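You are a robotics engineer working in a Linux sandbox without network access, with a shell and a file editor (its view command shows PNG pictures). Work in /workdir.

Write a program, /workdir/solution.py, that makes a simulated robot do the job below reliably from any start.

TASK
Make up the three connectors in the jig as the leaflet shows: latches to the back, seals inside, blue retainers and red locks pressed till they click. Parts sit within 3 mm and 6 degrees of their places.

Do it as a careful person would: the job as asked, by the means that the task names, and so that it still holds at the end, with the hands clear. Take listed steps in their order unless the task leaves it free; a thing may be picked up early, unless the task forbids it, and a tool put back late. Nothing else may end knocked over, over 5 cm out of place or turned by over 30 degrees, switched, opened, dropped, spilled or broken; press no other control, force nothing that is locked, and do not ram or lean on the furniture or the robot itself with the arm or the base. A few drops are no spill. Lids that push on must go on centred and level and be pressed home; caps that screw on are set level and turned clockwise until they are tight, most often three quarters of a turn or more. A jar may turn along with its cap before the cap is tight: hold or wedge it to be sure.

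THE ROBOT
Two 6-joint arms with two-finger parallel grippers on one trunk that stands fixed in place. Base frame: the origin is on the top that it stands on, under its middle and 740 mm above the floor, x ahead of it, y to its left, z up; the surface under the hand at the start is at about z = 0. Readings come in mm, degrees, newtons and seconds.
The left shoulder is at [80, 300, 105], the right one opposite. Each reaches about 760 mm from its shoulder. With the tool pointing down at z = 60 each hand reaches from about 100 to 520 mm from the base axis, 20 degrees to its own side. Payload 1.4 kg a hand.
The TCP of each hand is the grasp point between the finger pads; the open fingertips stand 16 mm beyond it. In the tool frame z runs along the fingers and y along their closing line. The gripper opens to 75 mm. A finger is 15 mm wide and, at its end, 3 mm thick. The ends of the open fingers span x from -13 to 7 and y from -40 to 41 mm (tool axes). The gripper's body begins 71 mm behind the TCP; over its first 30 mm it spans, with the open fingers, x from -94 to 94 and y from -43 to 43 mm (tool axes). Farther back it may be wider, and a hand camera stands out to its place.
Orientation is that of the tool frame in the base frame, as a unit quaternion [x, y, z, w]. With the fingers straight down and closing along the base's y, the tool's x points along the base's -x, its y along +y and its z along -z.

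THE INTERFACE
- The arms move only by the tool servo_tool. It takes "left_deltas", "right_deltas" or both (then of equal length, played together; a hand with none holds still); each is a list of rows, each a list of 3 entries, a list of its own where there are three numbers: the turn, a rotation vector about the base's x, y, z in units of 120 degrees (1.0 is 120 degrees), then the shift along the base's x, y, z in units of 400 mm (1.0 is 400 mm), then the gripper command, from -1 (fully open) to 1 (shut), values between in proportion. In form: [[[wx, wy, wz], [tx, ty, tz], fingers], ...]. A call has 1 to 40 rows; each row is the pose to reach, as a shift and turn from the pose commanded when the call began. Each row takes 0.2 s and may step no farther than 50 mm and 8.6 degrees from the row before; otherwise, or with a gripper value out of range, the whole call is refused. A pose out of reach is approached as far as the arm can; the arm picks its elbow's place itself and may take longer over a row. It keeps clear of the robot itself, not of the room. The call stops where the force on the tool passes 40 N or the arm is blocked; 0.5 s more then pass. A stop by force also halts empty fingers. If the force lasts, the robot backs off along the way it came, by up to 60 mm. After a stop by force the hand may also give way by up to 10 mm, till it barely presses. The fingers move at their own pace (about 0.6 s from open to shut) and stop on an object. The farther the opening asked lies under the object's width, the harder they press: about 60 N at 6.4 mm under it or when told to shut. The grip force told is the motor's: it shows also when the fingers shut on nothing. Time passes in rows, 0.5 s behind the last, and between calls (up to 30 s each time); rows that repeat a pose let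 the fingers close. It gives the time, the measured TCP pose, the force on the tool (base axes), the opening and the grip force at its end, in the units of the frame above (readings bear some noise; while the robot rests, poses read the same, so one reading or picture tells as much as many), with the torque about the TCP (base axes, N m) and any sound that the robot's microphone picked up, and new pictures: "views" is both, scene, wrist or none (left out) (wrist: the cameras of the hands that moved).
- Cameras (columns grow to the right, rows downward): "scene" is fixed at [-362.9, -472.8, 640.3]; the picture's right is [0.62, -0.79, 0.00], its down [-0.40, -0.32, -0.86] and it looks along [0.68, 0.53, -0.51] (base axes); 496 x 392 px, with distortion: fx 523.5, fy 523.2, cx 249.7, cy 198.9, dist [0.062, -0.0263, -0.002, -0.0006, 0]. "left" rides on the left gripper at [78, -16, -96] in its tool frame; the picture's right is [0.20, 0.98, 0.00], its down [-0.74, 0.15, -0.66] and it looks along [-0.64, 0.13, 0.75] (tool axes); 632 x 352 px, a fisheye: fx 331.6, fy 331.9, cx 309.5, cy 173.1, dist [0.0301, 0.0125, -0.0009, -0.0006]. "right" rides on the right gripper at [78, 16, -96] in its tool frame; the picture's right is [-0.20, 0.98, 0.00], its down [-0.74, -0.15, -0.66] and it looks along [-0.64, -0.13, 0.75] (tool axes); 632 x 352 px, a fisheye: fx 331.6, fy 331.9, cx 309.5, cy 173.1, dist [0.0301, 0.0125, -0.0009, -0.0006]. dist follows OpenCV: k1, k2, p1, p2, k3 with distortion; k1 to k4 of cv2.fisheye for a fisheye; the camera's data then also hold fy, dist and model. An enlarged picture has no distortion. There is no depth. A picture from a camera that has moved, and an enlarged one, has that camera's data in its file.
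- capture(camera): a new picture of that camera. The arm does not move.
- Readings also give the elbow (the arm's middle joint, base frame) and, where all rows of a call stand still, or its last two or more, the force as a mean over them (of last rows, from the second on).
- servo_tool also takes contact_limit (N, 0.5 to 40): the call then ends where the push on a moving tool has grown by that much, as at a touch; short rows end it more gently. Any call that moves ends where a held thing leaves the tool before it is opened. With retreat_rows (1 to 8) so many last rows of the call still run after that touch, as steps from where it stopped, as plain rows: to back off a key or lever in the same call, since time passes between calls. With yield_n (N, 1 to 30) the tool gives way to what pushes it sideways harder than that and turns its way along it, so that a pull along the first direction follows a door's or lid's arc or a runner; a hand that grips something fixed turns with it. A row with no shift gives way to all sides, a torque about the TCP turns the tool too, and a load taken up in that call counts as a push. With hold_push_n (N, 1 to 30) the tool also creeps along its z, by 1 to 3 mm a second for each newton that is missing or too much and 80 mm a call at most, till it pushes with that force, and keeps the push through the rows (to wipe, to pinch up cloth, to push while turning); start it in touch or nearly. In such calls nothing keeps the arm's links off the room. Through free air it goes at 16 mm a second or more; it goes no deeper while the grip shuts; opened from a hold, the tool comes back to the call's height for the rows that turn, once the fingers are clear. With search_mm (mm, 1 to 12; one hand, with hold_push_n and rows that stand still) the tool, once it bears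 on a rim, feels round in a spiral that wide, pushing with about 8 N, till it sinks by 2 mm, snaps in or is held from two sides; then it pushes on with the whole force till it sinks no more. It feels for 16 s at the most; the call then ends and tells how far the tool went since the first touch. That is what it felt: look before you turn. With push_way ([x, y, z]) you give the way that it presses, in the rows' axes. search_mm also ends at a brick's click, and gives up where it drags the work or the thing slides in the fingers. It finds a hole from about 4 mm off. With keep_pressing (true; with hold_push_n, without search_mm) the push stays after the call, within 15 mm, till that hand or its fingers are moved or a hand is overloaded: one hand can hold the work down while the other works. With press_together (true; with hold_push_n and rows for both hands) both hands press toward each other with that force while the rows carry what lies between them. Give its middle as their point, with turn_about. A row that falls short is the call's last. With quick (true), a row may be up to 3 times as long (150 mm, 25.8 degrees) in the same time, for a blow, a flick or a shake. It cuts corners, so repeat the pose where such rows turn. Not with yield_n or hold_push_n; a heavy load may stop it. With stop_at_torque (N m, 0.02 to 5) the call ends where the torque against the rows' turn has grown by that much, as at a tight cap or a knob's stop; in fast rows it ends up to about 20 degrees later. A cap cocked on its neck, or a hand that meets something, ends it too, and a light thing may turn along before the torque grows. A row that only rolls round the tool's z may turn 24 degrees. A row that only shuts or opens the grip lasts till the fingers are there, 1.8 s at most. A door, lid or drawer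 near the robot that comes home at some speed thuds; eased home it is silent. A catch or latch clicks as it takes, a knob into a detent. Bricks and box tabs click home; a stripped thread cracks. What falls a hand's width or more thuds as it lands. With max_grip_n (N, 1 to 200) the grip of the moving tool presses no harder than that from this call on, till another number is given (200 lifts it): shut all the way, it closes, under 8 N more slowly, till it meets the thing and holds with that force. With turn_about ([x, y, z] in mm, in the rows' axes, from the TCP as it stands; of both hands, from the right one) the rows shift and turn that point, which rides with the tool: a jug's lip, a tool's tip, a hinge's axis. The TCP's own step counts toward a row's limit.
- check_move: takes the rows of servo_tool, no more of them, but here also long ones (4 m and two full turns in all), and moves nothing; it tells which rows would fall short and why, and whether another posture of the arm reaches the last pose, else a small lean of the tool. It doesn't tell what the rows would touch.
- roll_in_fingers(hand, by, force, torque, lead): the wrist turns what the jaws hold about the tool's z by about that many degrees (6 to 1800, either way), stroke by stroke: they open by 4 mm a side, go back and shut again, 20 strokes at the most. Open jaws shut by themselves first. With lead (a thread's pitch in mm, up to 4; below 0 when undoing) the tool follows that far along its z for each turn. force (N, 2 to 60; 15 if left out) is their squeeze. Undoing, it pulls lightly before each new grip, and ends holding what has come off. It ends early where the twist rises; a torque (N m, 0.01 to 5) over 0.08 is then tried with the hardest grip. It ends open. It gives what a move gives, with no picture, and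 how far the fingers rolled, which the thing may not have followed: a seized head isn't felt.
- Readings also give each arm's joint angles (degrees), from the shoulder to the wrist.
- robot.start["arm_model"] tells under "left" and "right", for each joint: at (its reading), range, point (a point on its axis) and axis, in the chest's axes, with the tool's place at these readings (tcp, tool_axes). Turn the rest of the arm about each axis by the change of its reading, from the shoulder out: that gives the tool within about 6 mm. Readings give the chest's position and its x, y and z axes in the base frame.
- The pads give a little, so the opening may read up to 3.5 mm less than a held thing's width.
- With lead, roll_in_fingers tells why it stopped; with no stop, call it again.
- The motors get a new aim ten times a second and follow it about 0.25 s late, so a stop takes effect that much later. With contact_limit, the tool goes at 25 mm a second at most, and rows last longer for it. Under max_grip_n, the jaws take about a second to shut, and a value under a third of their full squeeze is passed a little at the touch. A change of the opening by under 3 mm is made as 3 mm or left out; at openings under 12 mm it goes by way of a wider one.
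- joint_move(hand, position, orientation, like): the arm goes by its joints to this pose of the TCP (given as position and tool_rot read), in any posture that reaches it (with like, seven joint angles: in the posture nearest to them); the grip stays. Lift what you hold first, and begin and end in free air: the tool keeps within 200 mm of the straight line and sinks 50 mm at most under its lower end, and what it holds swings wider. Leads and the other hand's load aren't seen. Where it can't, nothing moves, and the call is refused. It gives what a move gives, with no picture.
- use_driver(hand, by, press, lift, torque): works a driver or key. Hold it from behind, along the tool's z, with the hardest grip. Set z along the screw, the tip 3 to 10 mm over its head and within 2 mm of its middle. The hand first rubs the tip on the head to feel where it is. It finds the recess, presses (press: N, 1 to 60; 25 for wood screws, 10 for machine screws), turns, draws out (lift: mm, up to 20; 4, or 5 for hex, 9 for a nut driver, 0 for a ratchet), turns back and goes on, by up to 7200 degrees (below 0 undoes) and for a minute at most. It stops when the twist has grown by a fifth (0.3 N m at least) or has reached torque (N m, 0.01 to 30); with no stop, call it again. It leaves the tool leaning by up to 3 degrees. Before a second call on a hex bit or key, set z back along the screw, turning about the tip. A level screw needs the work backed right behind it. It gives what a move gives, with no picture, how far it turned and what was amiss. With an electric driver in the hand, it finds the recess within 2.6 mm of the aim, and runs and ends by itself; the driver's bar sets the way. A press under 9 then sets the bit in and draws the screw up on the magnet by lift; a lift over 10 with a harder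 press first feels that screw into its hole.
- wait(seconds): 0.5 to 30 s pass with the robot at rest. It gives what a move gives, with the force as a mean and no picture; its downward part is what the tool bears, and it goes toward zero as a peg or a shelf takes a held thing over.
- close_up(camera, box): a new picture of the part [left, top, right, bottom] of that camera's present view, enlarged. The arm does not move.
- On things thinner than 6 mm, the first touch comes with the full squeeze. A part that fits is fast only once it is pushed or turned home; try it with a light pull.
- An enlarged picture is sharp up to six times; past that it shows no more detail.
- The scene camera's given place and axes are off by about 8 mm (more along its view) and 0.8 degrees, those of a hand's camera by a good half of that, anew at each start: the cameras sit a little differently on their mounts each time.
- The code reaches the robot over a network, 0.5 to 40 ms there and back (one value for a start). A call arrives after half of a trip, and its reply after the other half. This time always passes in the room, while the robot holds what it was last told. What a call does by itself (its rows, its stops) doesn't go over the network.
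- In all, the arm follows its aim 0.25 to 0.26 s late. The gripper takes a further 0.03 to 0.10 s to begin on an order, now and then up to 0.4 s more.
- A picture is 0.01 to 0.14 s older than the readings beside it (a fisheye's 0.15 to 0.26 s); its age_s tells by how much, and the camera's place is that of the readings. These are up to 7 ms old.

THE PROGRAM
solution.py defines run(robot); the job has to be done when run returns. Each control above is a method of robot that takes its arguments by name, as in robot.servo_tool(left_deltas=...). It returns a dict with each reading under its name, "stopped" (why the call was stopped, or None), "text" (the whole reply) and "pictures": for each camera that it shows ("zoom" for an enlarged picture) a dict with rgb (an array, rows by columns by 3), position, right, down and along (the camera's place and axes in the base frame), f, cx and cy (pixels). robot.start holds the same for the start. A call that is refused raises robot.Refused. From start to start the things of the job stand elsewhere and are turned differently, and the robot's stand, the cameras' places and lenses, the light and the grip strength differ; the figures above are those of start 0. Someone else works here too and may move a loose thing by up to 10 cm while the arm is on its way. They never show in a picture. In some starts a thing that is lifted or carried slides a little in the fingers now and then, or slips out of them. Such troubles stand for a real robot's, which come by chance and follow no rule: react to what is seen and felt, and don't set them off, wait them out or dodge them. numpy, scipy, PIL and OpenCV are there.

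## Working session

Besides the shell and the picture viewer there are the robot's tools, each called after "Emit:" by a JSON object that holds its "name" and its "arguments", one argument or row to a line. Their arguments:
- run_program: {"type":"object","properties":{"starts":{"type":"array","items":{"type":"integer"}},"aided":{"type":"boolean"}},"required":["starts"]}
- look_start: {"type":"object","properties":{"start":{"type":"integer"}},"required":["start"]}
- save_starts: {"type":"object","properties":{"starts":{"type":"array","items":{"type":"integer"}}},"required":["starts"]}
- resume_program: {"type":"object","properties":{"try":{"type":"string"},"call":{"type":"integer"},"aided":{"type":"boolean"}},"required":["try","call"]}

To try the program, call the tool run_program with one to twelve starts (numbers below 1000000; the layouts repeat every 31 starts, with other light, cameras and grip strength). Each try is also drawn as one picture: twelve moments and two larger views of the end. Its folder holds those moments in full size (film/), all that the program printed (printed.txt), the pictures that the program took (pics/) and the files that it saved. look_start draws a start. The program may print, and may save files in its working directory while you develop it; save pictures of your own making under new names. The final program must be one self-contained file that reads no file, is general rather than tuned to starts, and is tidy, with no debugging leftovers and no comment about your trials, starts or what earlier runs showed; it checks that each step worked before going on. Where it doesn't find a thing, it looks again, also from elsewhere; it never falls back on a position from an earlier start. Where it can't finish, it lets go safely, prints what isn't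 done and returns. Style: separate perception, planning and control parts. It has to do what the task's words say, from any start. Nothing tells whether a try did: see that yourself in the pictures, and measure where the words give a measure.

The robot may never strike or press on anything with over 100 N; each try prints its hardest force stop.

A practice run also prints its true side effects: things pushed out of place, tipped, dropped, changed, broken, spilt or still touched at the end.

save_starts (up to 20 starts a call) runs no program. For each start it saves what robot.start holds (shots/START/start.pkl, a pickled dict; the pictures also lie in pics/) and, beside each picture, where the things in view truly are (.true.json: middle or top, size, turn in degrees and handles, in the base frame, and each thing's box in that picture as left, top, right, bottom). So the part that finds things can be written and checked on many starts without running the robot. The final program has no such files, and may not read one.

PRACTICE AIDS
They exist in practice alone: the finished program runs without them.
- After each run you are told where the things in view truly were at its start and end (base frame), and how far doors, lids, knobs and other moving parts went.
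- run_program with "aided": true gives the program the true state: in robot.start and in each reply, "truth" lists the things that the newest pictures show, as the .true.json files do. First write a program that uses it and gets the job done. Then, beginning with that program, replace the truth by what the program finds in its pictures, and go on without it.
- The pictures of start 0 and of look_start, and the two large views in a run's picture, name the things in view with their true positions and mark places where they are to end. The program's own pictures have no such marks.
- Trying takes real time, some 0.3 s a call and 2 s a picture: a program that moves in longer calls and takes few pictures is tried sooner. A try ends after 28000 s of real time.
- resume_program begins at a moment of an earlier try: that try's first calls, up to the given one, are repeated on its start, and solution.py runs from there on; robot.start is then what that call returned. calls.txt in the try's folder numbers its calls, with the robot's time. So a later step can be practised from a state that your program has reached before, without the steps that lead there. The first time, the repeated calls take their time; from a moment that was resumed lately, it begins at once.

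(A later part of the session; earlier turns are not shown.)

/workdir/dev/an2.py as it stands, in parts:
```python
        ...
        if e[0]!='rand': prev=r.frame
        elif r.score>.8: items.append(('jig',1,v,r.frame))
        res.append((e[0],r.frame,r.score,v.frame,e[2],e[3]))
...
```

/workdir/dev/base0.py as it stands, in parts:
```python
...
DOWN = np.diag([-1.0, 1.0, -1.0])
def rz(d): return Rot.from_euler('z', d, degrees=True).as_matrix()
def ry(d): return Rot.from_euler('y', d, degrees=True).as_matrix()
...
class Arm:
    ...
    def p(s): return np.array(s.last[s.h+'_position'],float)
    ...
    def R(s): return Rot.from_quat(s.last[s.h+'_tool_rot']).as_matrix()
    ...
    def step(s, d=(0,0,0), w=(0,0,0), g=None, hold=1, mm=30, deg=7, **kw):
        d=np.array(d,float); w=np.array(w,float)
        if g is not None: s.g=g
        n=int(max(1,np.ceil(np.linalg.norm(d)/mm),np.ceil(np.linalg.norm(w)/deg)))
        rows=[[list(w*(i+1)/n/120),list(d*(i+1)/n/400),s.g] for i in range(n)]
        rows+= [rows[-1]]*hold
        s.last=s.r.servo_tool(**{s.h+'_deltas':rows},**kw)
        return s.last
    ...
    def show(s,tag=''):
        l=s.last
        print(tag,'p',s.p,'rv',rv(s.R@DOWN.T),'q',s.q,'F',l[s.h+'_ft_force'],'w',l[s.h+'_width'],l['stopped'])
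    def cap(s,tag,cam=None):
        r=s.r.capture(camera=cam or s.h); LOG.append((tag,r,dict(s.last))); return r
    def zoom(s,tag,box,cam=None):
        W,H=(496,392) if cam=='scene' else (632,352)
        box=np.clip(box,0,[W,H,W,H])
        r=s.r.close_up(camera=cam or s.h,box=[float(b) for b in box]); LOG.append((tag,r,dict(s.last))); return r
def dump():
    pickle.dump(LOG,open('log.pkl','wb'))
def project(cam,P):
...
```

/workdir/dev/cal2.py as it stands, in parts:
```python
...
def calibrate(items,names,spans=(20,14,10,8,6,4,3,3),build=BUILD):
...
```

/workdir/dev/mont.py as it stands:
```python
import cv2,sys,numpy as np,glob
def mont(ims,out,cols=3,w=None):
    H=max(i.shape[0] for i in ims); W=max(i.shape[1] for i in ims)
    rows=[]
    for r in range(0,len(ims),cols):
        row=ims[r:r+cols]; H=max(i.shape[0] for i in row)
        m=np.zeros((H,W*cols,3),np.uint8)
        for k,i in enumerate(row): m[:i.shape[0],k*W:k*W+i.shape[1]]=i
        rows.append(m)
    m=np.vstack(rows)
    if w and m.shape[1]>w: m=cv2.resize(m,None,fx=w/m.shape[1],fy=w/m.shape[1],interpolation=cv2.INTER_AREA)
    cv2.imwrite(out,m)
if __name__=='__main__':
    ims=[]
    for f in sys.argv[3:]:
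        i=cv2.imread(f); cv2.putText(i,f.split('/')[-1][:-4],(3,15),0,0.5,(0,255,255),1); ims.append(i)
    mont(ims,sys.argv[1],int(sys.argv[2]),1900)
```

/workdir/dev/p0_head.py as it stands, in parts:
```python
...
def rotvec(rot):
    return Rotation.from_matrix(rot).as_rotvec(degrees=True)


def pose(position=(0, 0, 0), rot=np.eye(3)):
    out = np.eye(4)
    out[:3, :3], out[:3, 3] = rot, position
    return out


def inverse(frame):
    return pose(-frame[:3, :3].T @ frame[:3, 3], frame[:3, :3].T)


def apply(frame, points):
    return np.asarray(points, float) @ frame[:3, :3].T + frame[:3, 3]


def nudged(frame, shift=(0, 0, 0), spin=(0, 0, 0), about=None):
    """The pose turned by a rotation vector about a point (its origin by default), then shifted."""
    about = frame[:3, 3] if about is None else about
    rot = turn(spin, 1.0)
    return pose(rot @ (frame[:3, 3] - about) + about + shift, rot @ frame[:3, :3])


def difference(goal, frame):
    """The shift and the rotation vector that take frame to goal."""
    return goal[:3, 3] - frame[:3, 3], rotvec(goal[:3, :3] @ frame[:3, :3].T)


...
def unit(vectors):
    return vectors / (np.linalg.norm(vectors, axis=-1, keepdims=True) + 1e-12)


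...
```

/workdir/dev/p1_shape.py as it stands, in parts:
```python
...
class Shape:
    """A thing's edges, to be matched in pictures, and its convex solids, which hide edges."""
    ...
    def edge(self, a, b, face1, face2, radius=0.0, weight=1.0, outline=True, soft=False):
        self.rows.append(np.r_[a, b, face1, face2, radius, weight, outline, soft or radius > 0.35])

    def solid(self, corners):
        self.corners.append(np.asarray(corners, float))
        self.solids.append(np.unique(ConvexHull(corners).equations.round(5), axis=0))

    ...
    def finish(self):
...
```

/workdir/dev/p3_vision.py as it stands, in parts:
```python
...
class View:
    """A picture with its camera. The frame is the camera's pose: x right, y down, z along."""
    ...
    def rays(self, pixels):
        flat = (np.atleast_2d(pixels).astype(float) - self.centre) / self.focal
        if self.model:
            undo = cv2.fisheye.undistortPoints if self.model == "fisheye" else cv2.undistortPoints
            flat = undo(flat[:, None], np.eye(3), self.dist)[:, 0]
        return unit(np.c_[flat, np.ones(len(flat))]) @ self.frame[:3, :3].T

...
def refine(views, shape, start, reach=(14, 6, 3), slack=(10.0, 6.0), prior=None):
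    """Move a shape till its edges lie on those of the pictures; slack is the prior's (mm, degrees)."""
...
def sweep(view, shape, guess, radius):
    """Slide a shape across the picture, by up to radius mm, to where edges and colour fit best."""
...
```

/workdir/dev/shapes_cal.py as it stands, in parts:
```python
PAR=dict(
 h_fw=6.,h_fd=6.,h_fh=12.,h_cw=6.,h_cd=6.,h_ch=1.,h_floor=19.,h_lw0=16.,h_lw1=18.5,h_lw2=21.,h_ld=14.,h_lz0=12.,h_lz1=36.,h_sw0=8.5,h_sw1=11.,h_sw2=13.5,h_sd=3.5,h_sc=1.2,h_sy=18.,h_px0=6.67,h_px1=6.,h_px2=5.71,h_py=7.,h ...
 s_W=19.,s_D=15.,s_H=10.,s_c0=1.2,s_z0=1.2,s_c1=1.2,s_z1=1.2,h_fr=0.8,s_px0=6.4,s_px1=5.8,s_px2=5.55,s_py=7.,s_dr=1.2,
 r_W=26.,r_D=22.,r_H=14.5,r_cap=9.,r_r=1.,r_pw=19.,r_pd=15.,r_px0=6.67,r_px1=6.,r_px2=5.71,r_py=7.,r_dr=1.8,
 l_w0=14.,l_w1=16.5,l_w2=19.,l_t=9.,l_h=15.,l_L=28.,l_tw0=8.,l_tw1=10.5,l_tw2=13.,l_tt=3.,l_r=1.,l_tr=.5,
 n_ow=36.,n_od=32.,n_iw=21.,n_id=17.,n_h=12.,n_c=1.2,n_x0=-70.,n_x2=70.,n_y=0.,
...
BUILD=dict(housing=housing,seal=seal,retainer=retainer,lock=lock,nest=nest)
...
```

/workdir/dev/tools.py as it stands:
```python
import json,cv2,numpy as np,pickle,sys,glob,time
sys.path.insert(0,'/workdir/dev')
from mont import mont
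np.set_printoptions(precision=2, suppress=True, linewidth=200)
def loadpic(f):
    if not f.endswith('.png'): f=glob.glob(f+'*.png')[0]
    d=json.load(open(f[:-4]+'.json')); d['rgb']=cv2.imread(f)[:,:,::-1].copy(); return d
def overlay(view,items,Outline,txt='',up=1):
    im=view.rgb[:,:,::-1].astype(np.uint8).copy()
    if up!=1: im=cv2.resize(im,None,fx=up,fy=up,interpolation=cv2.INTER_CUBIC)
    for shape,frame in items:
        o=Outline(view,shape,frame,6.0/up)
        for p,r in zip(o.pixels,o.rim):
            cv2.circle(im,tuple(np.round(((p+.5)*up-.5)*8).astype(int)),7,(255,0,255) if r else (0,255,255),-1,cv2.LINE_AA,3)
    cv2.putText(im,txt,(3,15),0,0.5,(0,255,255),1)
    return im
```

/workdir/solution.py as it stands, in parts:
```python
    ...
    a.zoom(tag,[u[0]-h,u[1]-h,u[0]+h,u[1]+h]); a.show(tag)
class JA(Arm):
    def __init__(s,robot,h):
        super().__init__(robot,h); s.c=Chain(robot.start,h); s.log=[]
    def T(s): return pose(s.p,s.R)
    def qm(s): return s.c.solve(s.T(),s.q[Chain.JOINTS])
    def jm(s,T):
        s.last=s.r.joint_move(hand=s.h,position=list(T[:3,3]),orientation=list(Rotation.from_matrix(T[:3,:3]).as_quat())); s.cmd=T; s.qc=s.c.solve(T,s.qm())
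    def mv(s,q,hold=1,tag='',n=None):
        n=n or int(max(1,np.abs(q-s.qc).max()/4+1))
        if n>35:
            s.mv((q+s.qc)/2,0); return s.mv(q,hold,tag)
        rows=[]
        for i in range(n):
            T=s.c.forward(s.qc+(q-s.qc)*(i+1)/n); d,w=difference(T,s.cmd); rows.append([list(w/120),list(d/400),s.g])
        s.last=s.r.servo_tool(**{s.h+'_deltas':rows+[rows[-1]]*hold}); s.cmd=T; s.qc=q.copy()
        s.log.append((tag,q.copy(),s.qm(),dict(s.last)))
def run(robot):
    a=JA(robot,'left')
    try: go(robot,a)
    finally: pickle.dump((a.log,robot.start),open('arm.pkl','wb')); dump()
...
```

```bash
cd /workdir; sed -i 's/        if e\[0\]!=.rand.: prev=r.frame/        v.cache.clear(); import gc; gc.collect()\n        if e[0]!="rand": prev=r.frame/' dev/an2.py; sed -i 's/elif r.score>.8: items/elif r.score>.8 and len(items)<14: items/' dev/an2.py; python3 dev/an2.py && python3 dev/an3.py
```

```text
[0.98 0.88 0.97 0.98 0.97 0.97 0.97 0.98 0.93 0.98 0.97 0.98 0.98 0.98 0.98 0.98 0.98 0.98 0.97 0.96 0.96 0.97 0.98 0.89 0.9  0.98 0.97 0.98 0.91 0.92 0.98 0.97 0.92 0.95 0.98 0.98 0.97 0.98 0.98
 0.97 0.98 0.97 0.97 0.98 0.98 0.93 0.87 0.88 0.97 0.98 0.98 0.98 0.98 0.92 0.9  0.89 0.81 0.73 0.81 0.87 0.91 0.76 0.85 0.83 0.84 0.86 0.84 0.9  0.93 0.87 0.92 0.67 0.9  0.83 0.89 0.88 0.9  0.67
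 0.86 0.94 0.86 0.79 0.94 0.91 0.91 0.87 0.9  0.9  0.83 0.93]
j_x2=85.00(0.05) j_ow=34.74(0.03) j_od=34.61(0.03) j_iw=22.88(0.05) j_id=16.89(0.04) j_h=13.05(0.03) j_px0=-124.91(0.05) j_px1=134.58(0.10) j_py0=-44.88(0.03) j_py1=34.22(0.04) j_ph=10.83(0.06)
[0.95 0.96 0.97 0.98 0.97 0.95 0.98 0.97 0.97 0.94 0.98 0.96 0.97 0.94]
[0.9  0.9  0.9  0.9  0.9  0.99 0.99 0.9  0.89 0.89 0.89 0.89 0.89 0.89 0.9  0.9  0.89 0.89 0.88 0.96 0.97 0.88 0.9  0.9  0.9  0.9  0.88 0.98 0.97 0.97 0.88 0.9  0.9  0.9  0.89 0.89 0.98 0.98 0.98
 0.89 0.89 0.9  0.9  0.9  0.89 0.9  0.89 0.89 0.9  0.89 0.98 0.97 0.9  0.9  0.92 0.94 0.85 0.8  0.9  0.89 0.9  0.85 0.88 0.88 0.82 0.87 0.86 0.92 0.89 0.87 0.97 0.64 0.9  0.84 0.91 0.9  0.95 0.71
 0.87 0.92 0.88 0.87 0.94 0.9  0.93 0.92 0.89 0.95 0.85 0.9 ]
j_x2=84.96(0.06) j_ow=34.67(0.03) j_od=34.58(0.03) j_iw=22.88(0.05) j_id=16.82(0.03) j_h=13.08(0.03) j_px0=-124.99(0.06) j_px1=134.43(0.11) j_py0=-44.92(0.03) j_py1=34.38(0.04) j_ph=10.45(0.06)
[0.96 0.97 0.98 0.95 0.98 0.96 0.94 0.99 1.   0.95 0.96 0.96 0.95 0.97]
0 0 mount [-10.66   2.56   7.79  -0.21  -0.05  -0.36] jig [282.24 151.77 -90.2 ] off [-0.   -0.05  0.56 -1.99  0.47  5.82] flex [0. 0. 0. 0. 0. 0.] bl [0. 0. 0. 0. 0. 0.]
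   rms [0.72 0.63 1.47 0.53 1.   0.63] raw [4.83 6.28 3.98 0.99 1.38 1.12]
0 1 mount [-10.63   2.78   8.09  -0.17  -0.02  -0.38] jig [282.25 152.05 -90.26] off [-0.   -0.39 -1.31 -2.    0.5   5.73] flex [ 0.    0.07  0.35  0.3  -0.24 -0.21] bl [0. 0. 0. 0. 0. 0.]
   rms [0.63 0.49 1.42 0.52 1.02 0.62] raw [4.83 6.28 3.98 0.99 1.38 1.12]
0 2 mount [-10.66   2.75   8.53  -0.17  -0.03  -0.37] jig [282.58 151.77 -90.26] off [-0.   -0.13 -0.86 -1.92  0.5   5.75] flex [-0.    0.06  0.39  0.07 -0.22 -0.1 ] bl [-0.   -0.13 -0.86  0.08  0.   -2.17]
   rms [0.6  0.48 1.39 0.52 1.02 0.62] raw [4.83 6.28 3.98 0.99 1.38 1.12]
0 meas [ 0.    1.05  0.56 -0.64 -1.36 -2.26 -1.92 -0.97  0.07] true-meas [-0.16 -0.3   0.08  0.2   0.21  0.17 -0.12 -0.1  -0.1 ] others sd [0.17 0.14 0.15 0.12 0.09 0.16]
1 meas [ 0.    1.3   1.13 -0.01 -0.82 -1.58 -1.56 -0.76  0.26] true-meas [-0.12 -0.05  0.03 -0.04 -0.    0.05  0.03 -0.02 -0.01] others sd [0.13 0.05 0.06 0.06 0.1  0.13]
2 meas [ 0.    1.13  1.01 -0.05 -1.18 -1.92 -1.86 -0.68 -0.  ] true-meas [0.41 0.31 0.31 0.42 0.38 0.3  0.21 0.39 0.47] others sd [0.1  0.06 0.08 0.09 0.15 0.14]
3 meas [ 0.    1.03  0.96 -0.04 -1.27 -2.47 -2.43 -1.24  0.19] true-meas [-2.02 -1.99 -1.92 -1.88 -1.96 -1.87 -1.92 -2.04 -2.07] others sd [0.11 0.06 0.06 0.07 0.13 0.17]
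4 meas [ 0.    0.92  0.58 -0.31 -1.4  -2.77 -2.41 -1.29 -0.21] true-meas [0.68 0.61 0.7  0.79 0.85 0.83 0.55 0.63 0.61] others sd [0.08 0.06 0.06 0.06 0.1  0.09]
5 meas [ 0.    2.34  1.15 -0.68 -2.75 -4.71 -3.94 -1.73  0.36] true-meas [5.86 5.78 5.85 5.78 5.95 5.83 5.67 5.87 5.76] others sd [0.1  0.06 0.07 0.08 0.07 0.07]
14 0 mount [-7.56  0.05  3.17 -0.79  0.14  0.23] jig [285.29 153.24 -90.88] off [ 0.   -0.23  0.64 -3.31 -1.95 -4.29] flex [0. 0. 0. 0. 0. 0.] bl [0. 0. 0. 0. 0. 0.]
   rms [0.57 0.49 0.56 0.34 0.44 0.37] raw [4.36 7.34 3.96 1.62 1.67 1.51]
14 1 mount [-7.54  0.11  3.06 -0.77  0.17  0.23] jig [284.94 153.67 -90.87] off [-0.   -0.51  1.14 -3.46 -1.93 -4.29] flex [-0.    0.04 -0.07  0.52 -0.19 -0.48] bl [0. 0. 0. 0. 0. 0.]
   rms [0.49 0.49 0.42 0.33 0.44 0.37] raw [4.36 7.34 3.96 1.62 1.67 1.51]
14 2 mount [-7.61  0.08  3.64 -0.78  0.16  0.23] jig [285.37 153.31 -90.85] off [ 0.   -0.17  0.38 -3.36 -1.94 -4.26] flex [ 0.    0.02 -0.04  0.27  0.53 -0.12] bl [-0.   -0.17  0.38  0.1  -0.1  -2.91]
   rms [0.48 0.46 0.41 0.32 0.45 0.36] raw [4.36 7.34 3.96 1.62 1.67 1.51]
0 meas [ 0.    0.97  0.56 -0.49 -1.4  -2.71 -2.35 -1.47 -0.4 ] true-meas [-0.19 -0.19  0.07  0.11  0.07  0.15 -0.19 -0.22 -0.12] others sd [0.15 0.07 0.09 0.08 0.06 0.06]
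1 meas [ 0.    0.64  0.67 -0.02 -0.8  -2.06 -2.02 -1.09 -0.28] true-meas [-0.43 -0.44 -0.44 -0.36 -0.39 -0.3  -0.35 -0.41 -0.56] others sd [0.06 0.07 0.03 0.05 0.04 0.04]
2 meas [ 0.    1.07  0.92 -0.26 -1.12 -2.14 -1.78 -0.77  0.07] true-meas [0.78 0.76 0.75 0.79 0.71 0.55 0.51 0.72 0.74] others sd [0.05 0.1  0.09 0.1  0.09 0.05]
3 meas [ 0.    1.01  0.73 -0.37 -1.27 -2.65 -2.31 -1.17  0.12] true-meas [-3.34 -3.44 -3.38 -3.33 -3.39 -3.26 -3.32 -3.43 -3.45] others sd [0.07 0.05 0.05 0.06 0.05 0.06]
4 meas [ 0.    1.23  0.96 -0.17 -1.13 -2.58 -2.24 -1.26 -0.01] true-meas [-2.03 -2.06 -1.89 -1.89 -1.92 -1.92 -2.05 -2.08 -2.09] others sd [0.05 0.07 0.06 0.04 0.08 0.04]
5 meas [ 0.    1.82  0.81 -0.75 -3.21 -5.02 -4.27 -2.24  0.  ] true-meas [-4.5  -4.63 -4.38 -4.4  -4.39 -4.25 -4.35 -4.46 -4.52] others sd [0.07 0.03 0.04 0.04 0.06 0.1 ]
```

```bash
cd /workdir
python3 - <<'EOF'
s=open('/workdir/solution.py').read()
i=s.index('class JA(Arm)'); j=s.index('def run(robot)')
open('/workdir/dev/base1.py','w').write(s[i:j])
EOF
cat dev/p0_head.py dev/p2_kin.py dev/base0.py dev/base1.py > solution.py; cat >> solution.py <<'EOF'
def run(robot):
    a=JA(robot,'left'); b=JA(robot,'right')
    b.jm(pose([330,-110,135],rz(70)@ry(-49)@DOWN)); b.show('b')
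    for yaw in (-20,-110,70):
        a.jm(pose([350,50,120],rz(yaw)@DOWN)); a.show('a')
        for g in ((-1,0.3,1) if yaw==-20 else (0.3,)):
            a.step(g=g,hold=4); b.last=a.last
            cam=b.cap('full')['pictures']['right']
            u=project(cam,a.p+[0,0,5])[0]; b.zoom('tip',[u[0]-45,u[1]-45,u[0]+45,u[1]+45])
            u=project(cam,a.p+[0,0,50]-a.R[:,0]*20)[0]; b.zoom('body',[u[0]-130,u[1]-130,u[0]+130,u[1]+130])
    dump()
EOF
```

```text
(no output)
```

Emit:
{"name": "run_program", "arguments": {
  "starts": [0],
  "aided": true
}}

```text
start 0: the program ran to its end; ended at 14 s after 24 calls; force stops 0; side effects: none; picture: runs/010_start0/film.png
truly, at the start (base frame, mm): small connector housing middle [207.0, 123.0, 18.0], turned -84.0 degrees; small wire seal middle [302.0, 362.0, 5.0], turned -124.0 degrees; medium connector housing middle [162.0, 229.0, 18.0], turned 140.0 degrees; medium wire seal middle [266.0, -21.0, 5.0], turned -155.0 degrees; large connector housing middle [202.0, 495.0, 18.0], turned 40.0 degrees; large wire seal middle [243.0, 340.0, 5.0], turned 104.0 degrees; small retainer middle [117.0, -21.0, 7.0], turned -87.0 degrees; small latch lock middle [365.0, 207.0, 5.0], turned -3.0 degrees; medium retainer middle [339.0, -54.0, 7.0], turned -47.0 degrees; medium latch lock middle [281.0, -77.0, 5.0], turned -16.0 degrees; large retainer middle [236.0, -153.0, 7.0], turned -16.0 degrees; large latch lock middle [362.0, -151.0, 5.0], turned 119.0 degrees; brake hub middle [308.0, -375.0, 9.0], turned -180.0 degrees; leaflet middle [567.0, 173.0, 133.0], turned -91.0 degrees; yellow wire reel middle [315.0, -458.0, 23.0], turned 180.0 degrees; blue wire reel middle [226.0, -375.0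, 23.0], turned -180.0 degrees
truly, at the end (base frame, mm): small connector housing middle [207.0, 123.0, 18.0], turned -84.0 degrees; small wire seal middle [302.0, 362.0, 5.0], turned -124.0 degrees; medium connector housing middle [162.0, 229.0, 18.0], turned 140.0 degrees; medium wire seal middle [266.0, -21.0, 5.0], turned -155.0 degrees; large connector housing middle [202.0, 495.0, 18.0], turned 40.0 degrees; large wire seal middle [243.0, 340.0, 5.0], turned 104.0 degrees; small retainer middle [117.0, -21.0, 7.0], turned -87.0 degrees; small latch lock middle [365.0, 207.0, 5.0], turned -3.0 degrees; medium retainer middle [339.0, -54.0, 7.0], turned -47.0 degrees; medium latch lock middle [281.0, -77.0, 5.0], turned -16.0 degrees; large retainer middle [236.0, -153.0, 7.0], turned -16.0 degrees; large latch lock middle [362.0, -151.0, 5.0], turned 119.0 degrees; leaflet middle [567.0, 173.0, 133.0], turned -91.0 degrees; brake hub middle [308.0, -375.0, 9.0], turned -180.0 degrees; blue wire reel middle [226.0, -375.0, 23.0], turned -180.0 degrees; yellow wire reel middle [315.0, -458.0, 23.0], turned 180.0 degrees
b p [ 332.1 -111.3  133.5] rv [ 29.66 -41.92  64.82] q [ 22.5 -12.3   0.  122.2  32.7  56.6 -35.1] F [4.8, 1.0, 2.0] w 75.0 None
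a p [349.2  47.8 122. ] rv [ -0.58  -0.35 -20.87] q [38.9 35.6  0.  58.3 85.4 89.7 18. ] F [-1.8, 1.4, -1.1] w 75.0 None
a p [350.4  50.3 117. ] rv [  -0.13    0.94 -109.54] q [ 46.5  30.2   0.   68.1  82.4  89.9 -63. ] F [0.4, 0.4, -0.8] w 0.0 None
a p [348.3  48.7 116.8] rv [ 0.73  0.24 69.32] q [ 34.7  22.3   0.   79.6  78.8  90.  103.9] F [0.4, -1.7, 0.7] w 26.0 None
```

```bash
cd /workdir; python3 - <<'EOF'
import sys; sys.path.insert(0,'dev')
from tools import *
L=pickle.load(open('runs/010_start0/log.pkl','rb'))
ims=[e[1]['pictures']['zoom']['rgb'][::-1,::-1,::-1] for e in L if e[0]!='full']
ims=[(255*(i/255.)**.7).astype(np.uint8) for i in ims]
mont([ims[i] for i in (0,1,3,2,6,7)],'tmp/a.png',3,1900)
EOF
```

```text
(no output)
```

View /workdir/tmp/a.png

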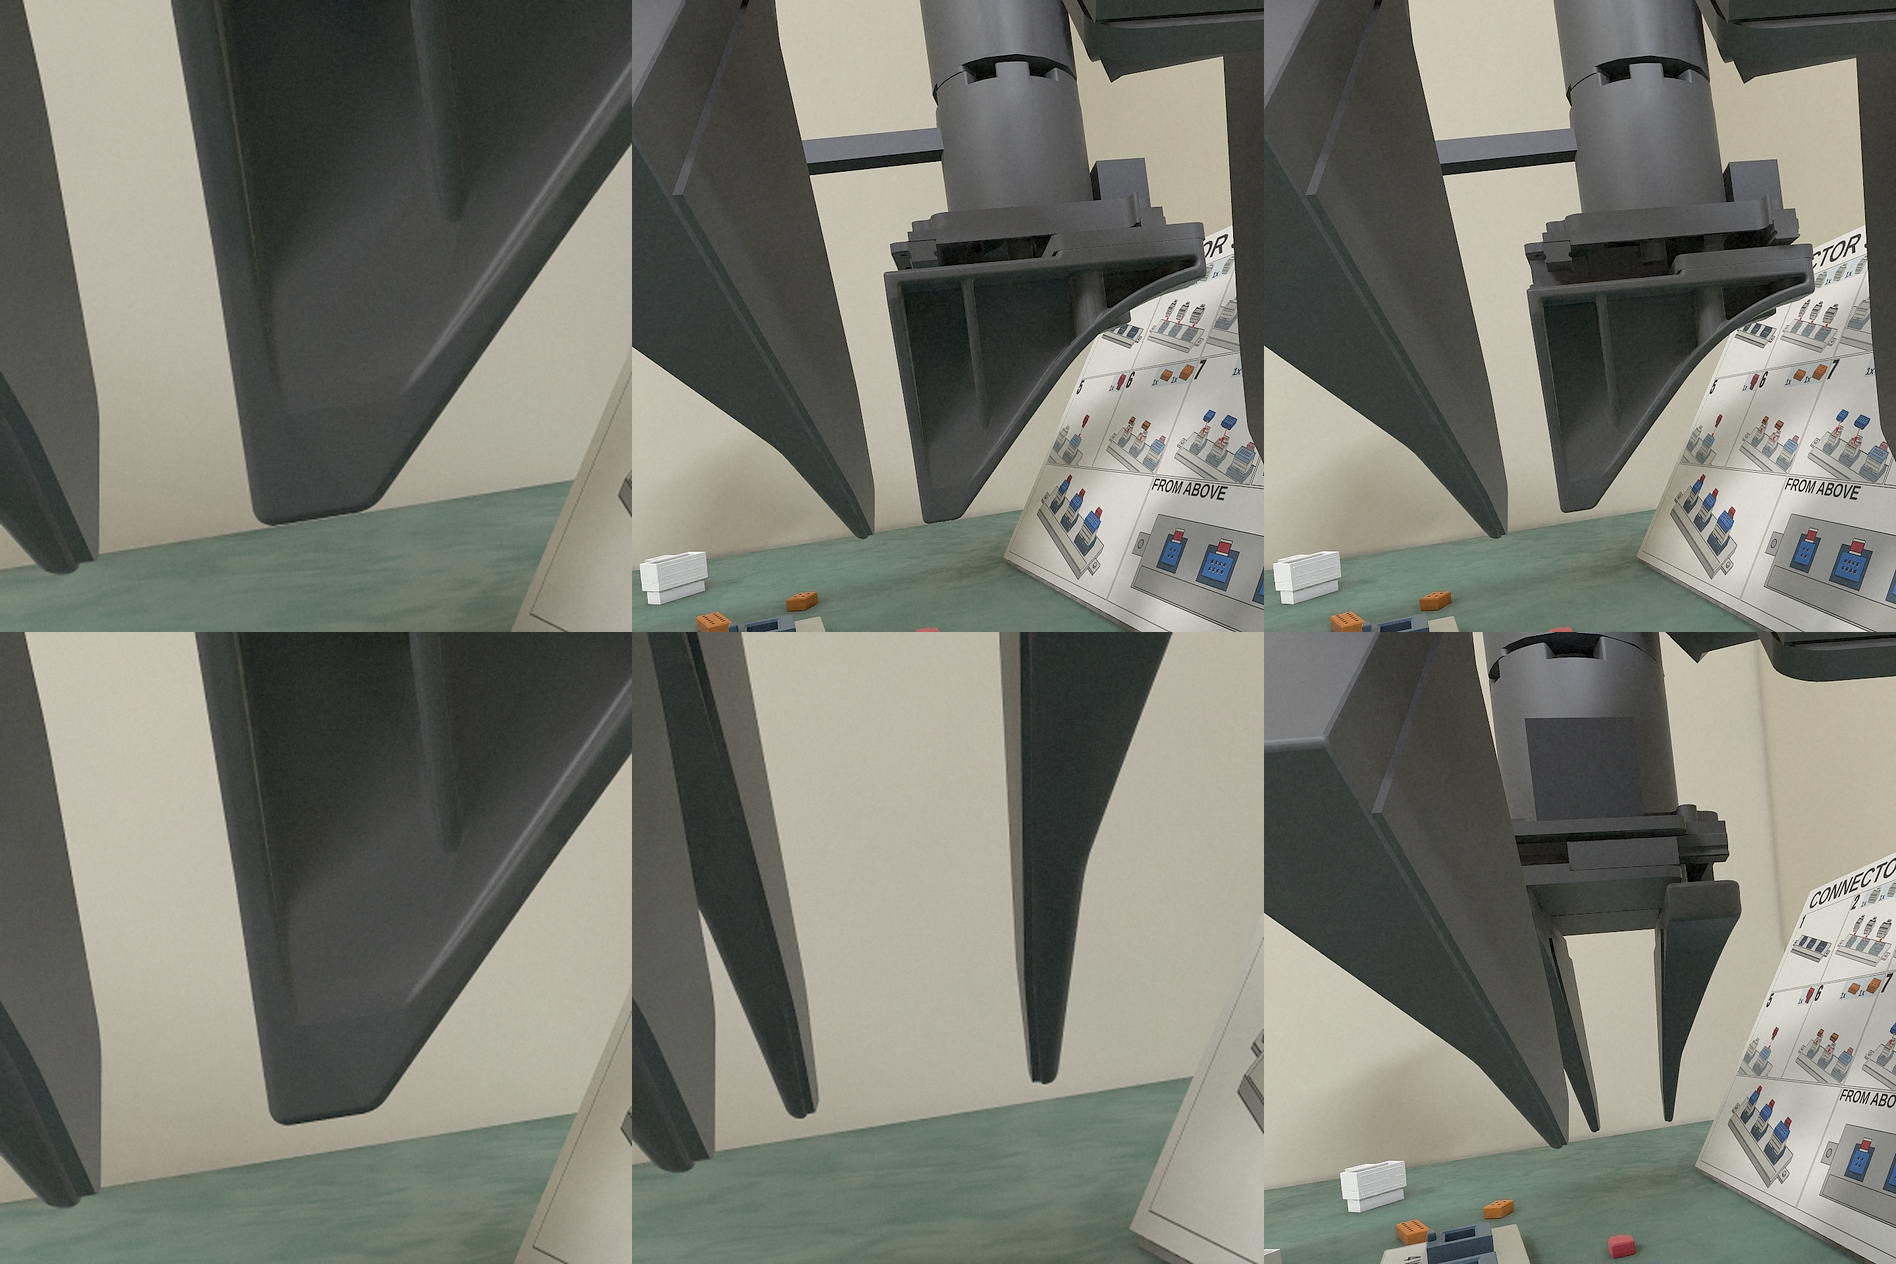

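```bash
cd /workdir; cat >> dev/shapes_cal.py <<'EOF'
PAR.update(f_x0=-5.5,f_slope=.51,f_t0=2.3,f_t1=6.5,f_zk=-11.,f_t2=20.,f_toe=.02,f_r=0.6,f_xs=0.,f_y0=0.,f_cr=1.0)
def fingers(w,p):
    s=Shape('dark')
    for sg in (-1,1):
        def ring(z,t):
            far=p['f_x0']-p['f_slope']*(16-z); yi=w/2+p['f_y0']+p['f_toe']*(16-z); near=7+p['f_xs']*(16-z)
            return np.array([[near,sg*yi,z],[near,sg*(yi+t),z],[far,sg*(yi+t),z],[far,sg*yi,z]])
        rings=[ring(16,p['f_t0']),ring(p['f_zk'],p['f_t1']),ring(-45,p['f_t1']+(p['f_t2']-p['f_t1'])*(45+p['f_zk'])/(62+p['f_zk']))]
        N=np.array([X,sg*Y,unit(np.array([-1,0,p['f_slope']])),-sg*Y]); r=p['f_r']
        for lv in (0,1):
            s.solid(np.vstack(rings[lv:lv+2]))
            for k in range(4):
                n1,n2=N[k-1],N[k]; a,b=rings[lv][k],rings[lv+1][k]
                if lv==0: a=a+(b-a)*.06
                s.edge(a-r*(n1+n2),b-r*(n1+n2),n1,n2,r,1. if lv==0 else .5,soft=True)
        r=p['f_cr']
        for k in range(4):
            a,b=rings[0][k],rings[0][(k+1)%4]; n=N[k]; q=.25 if k%2==0 else .1; o=r*(n+Z)/(1+n@Z)
            s.edge(a+(b-a)*q-o,b+(a-b)*q-o,n,Z,r,8. if k==0 else 1.,soft=True)
    return s.finish()
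BUILD['fingers']=fingers
EOF
cat > dev/cal3.py <<'EOF'
from tools import *
exec(open('/workdir/dev/cal2.py').read().split("if __name__")[0])
R6='runs/006_start0/pics/'; items=[]; Ms=[]
def nominal(h):
    s=1 if h=='left' else -1; r=unit(np.array([.203*s,.979,0])); a=unit(np.array([-.643,.133*s,.754])); d=np.cross(a,r)
    return pose((78.3,-16.1*s,-96.4),Rotation.from_matrix(np.c_[r,d,a]).as_matrix())
for h,ns in (('left',('003','006','010','013','014')),('right',('019','022','025','029','030'))):
    for n,w in zip(ns,(75,48.9,23.1,0,0)):
        v=View(loadpic(R6+n),nominal(h)); sh=fingers(w,PAR); c=[sweep(v,sh,pose(unit(-v.eye)*d),6) for d in (-8,-4,0,4,8)]
        c.sort(key=lambda f:-f.score)
        r=max([refine([v],sh,k.frame,(14,8,4,3),(10,.5)) for k in c[:3]],key=lambda f:f.score); print(h,w,r.score,r.frame[:3,3],rotvec(r.frame[:3,:3])); v.cache.clear()
        items.append(('fingers',w,v,r.frame))
L=pickle.load(open('runs/010_start0/log.pkl','rb'))
for tag,r,last in L:
    if tag=='tip':
        v=View(r['pictures']['zoom']); w=last['left_width']; sh=fingers(w,PAR); T=pose(last['left_position'],Rotation.from_quat(last['left_tool_rot']).as_matrix())
        c=[sweep(v,sh,nudged(T,unit(T[:3,3]-v.eye)*d,Z*y),25) for d in (-16,-8,0,8,16) for y in (-8,-4,0,4,8)]; c.sort(key=lambda f:-f.score)
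        r=max([refine([v],sh,k.frame,(20,14,8,4,3)) for k in c[:3]],key=lambda f:f.score); print(w,r.score,*difference(r.frame,T)); v.cache.clear()
        items.append(('fingers',w,v,r.frame))
fr=calibrate(items,[k for k in PAR if k.startswith('f_') and k!='f_xs'],(10,8,6,4,3,3))
for it,f in zip(items[:10],fr): print(it[1],f[:3,3],rotvec(f[:3,:3]))
mont([overlay(items[i][2],[(fingers(items[i][1],PAR),fr[i])],Outline) for i in (0,4,7,10,13,14)],'tmp/a.png',3,1600)
json.dump(PAR,open('tmp/par.json','w'))
# body corner
tag,r,last=L[2]; v=View(r['pictures']['zoom']); T=fr[10]
for name,u,y in (('tipL',(291,523),37.5),('tipR',(330,519),37.5),('top',(254,272),57),('far',(571,277),57),('fartop',(570,225),57),('curve',(480,325),54)):
    d=inverse(T)[:3,:3]@v.rays(631-np.array(u))[0]; e=apply(inverse(T),v.eye); print(name,e+d*((np.sign(e[1])*y-e[1])/d[1]))
EOF
python3 dev/cal3.py
```

```text
left 75 0.6075536107721736 [ -0.08  -3.66 -11.15] [ 0.78  0.22 -0.3 ]
left 48.9 0.7228881661400283 [ 2.7  -3.28 -9.48] [-0.22  0.    0.16]
left 23.1 0.6309292488174628 [ 4.98 -2.46  3.82] [-0.22 -0.01  0.13]
left 0 0.7613705450462797 [-3.47  0.97 -0.23] [ 0.23 -0.05  0.08]
left 0 0.47528152284654646 [-5.37  0.58  5.84] [ 0.11 -0.02  0.  ]
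right 75 0.525329500232776 [-6.3   3.45 -4.39] [-0.37  0.09  0.24]
right 48.9 0.7561299640956726 [-6.41  3.55 -5.24] [-0.31  0.07  0.19]
right 23.1 0.9526380131362697 [ 0.68  4.87 -8.45] [ 0.55  0.2  -0.34]
right 0 0.839202058425729 [-7.89  1.93  2.21] [ 0.24  0.04 -0.07]
right 0 0.5659122560196187 [-8.75  1.4   2.28] [-0.18 -0.03 -0.  ]
75.0 0.9955886711814638 [-0.6  -0.67 -0.23] [-0.14  2.67  0.38]
26.5 1.0 [-1.81 -0.4   1.44] [-0.41  2.51  1.74]
0.0 1.0 [-1.93 -0.05  1.4 ] [0.1  2.67 1.05]
26.0 0.7487572332086377 [-9.18 -9.57  2.57] [ 9.54 -0.82  2.68]
26.0 0.6271920419208681 [ 1.13 -1.49  1.73] [1.1  1.67 1.06]
f_x0=-7.00(0.12) f_slope=0.61(0.00) f_t0=3.13(0.02) f_t1=6.66(0.03) f_zk=-17.31(0.24) f_t2=20.15(0.16) f_toe=0.01(0.00) f_r=-0.62(0.03) f_y0=-0.10(0.02) f_cr=0.21(0.20)
[0.78 0.65 0.95 0.62 0.51 0.77 0.76 0.96 0.76 0.58 0.9  0.37 0.62 0.83 0.97]
75 [  4.87  -0.97 -18.16] [1.94 4.09 5.22]
48.9 [  7.03  -5.69 -11.73] [-5.2   1.3  -5.56]
23.1 [ 9.51 -3.07 -8.38] [-1.09 -7.31  1.86]
0 [-5.05  0.64  9.48] [-0.24 -6.89 -2.99]
0 [ 4.54 -2.25 -5.39] [ -2.25 -10.63   2.61]
75 [-1.04  6.96 -6.7 ] [4.71 4.3  6.58]
48.9 [-1.51  6.26 -7.48] [4.92 0.54 6.87]
23.1 [ 0.63  3.63 -2.91] [ 0.87 -7.72 -0.21]
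0 [-8.82  1.81  6.44] [  1.57 -10.48   2.24]
0 [-0.84  4.27 -5.52] [  1.91 -11.57  -8.06]
tipL [  7.28 -37.5   15.71]
tipR [ -7.92 -37.5   16.68]
top [  6.14 -57.   -80.52]
far [-117.2   -57.    -64.59]
fartop [-120.55  -57.    -86.07]
curve [-77.44 -54.   -50.29]
```

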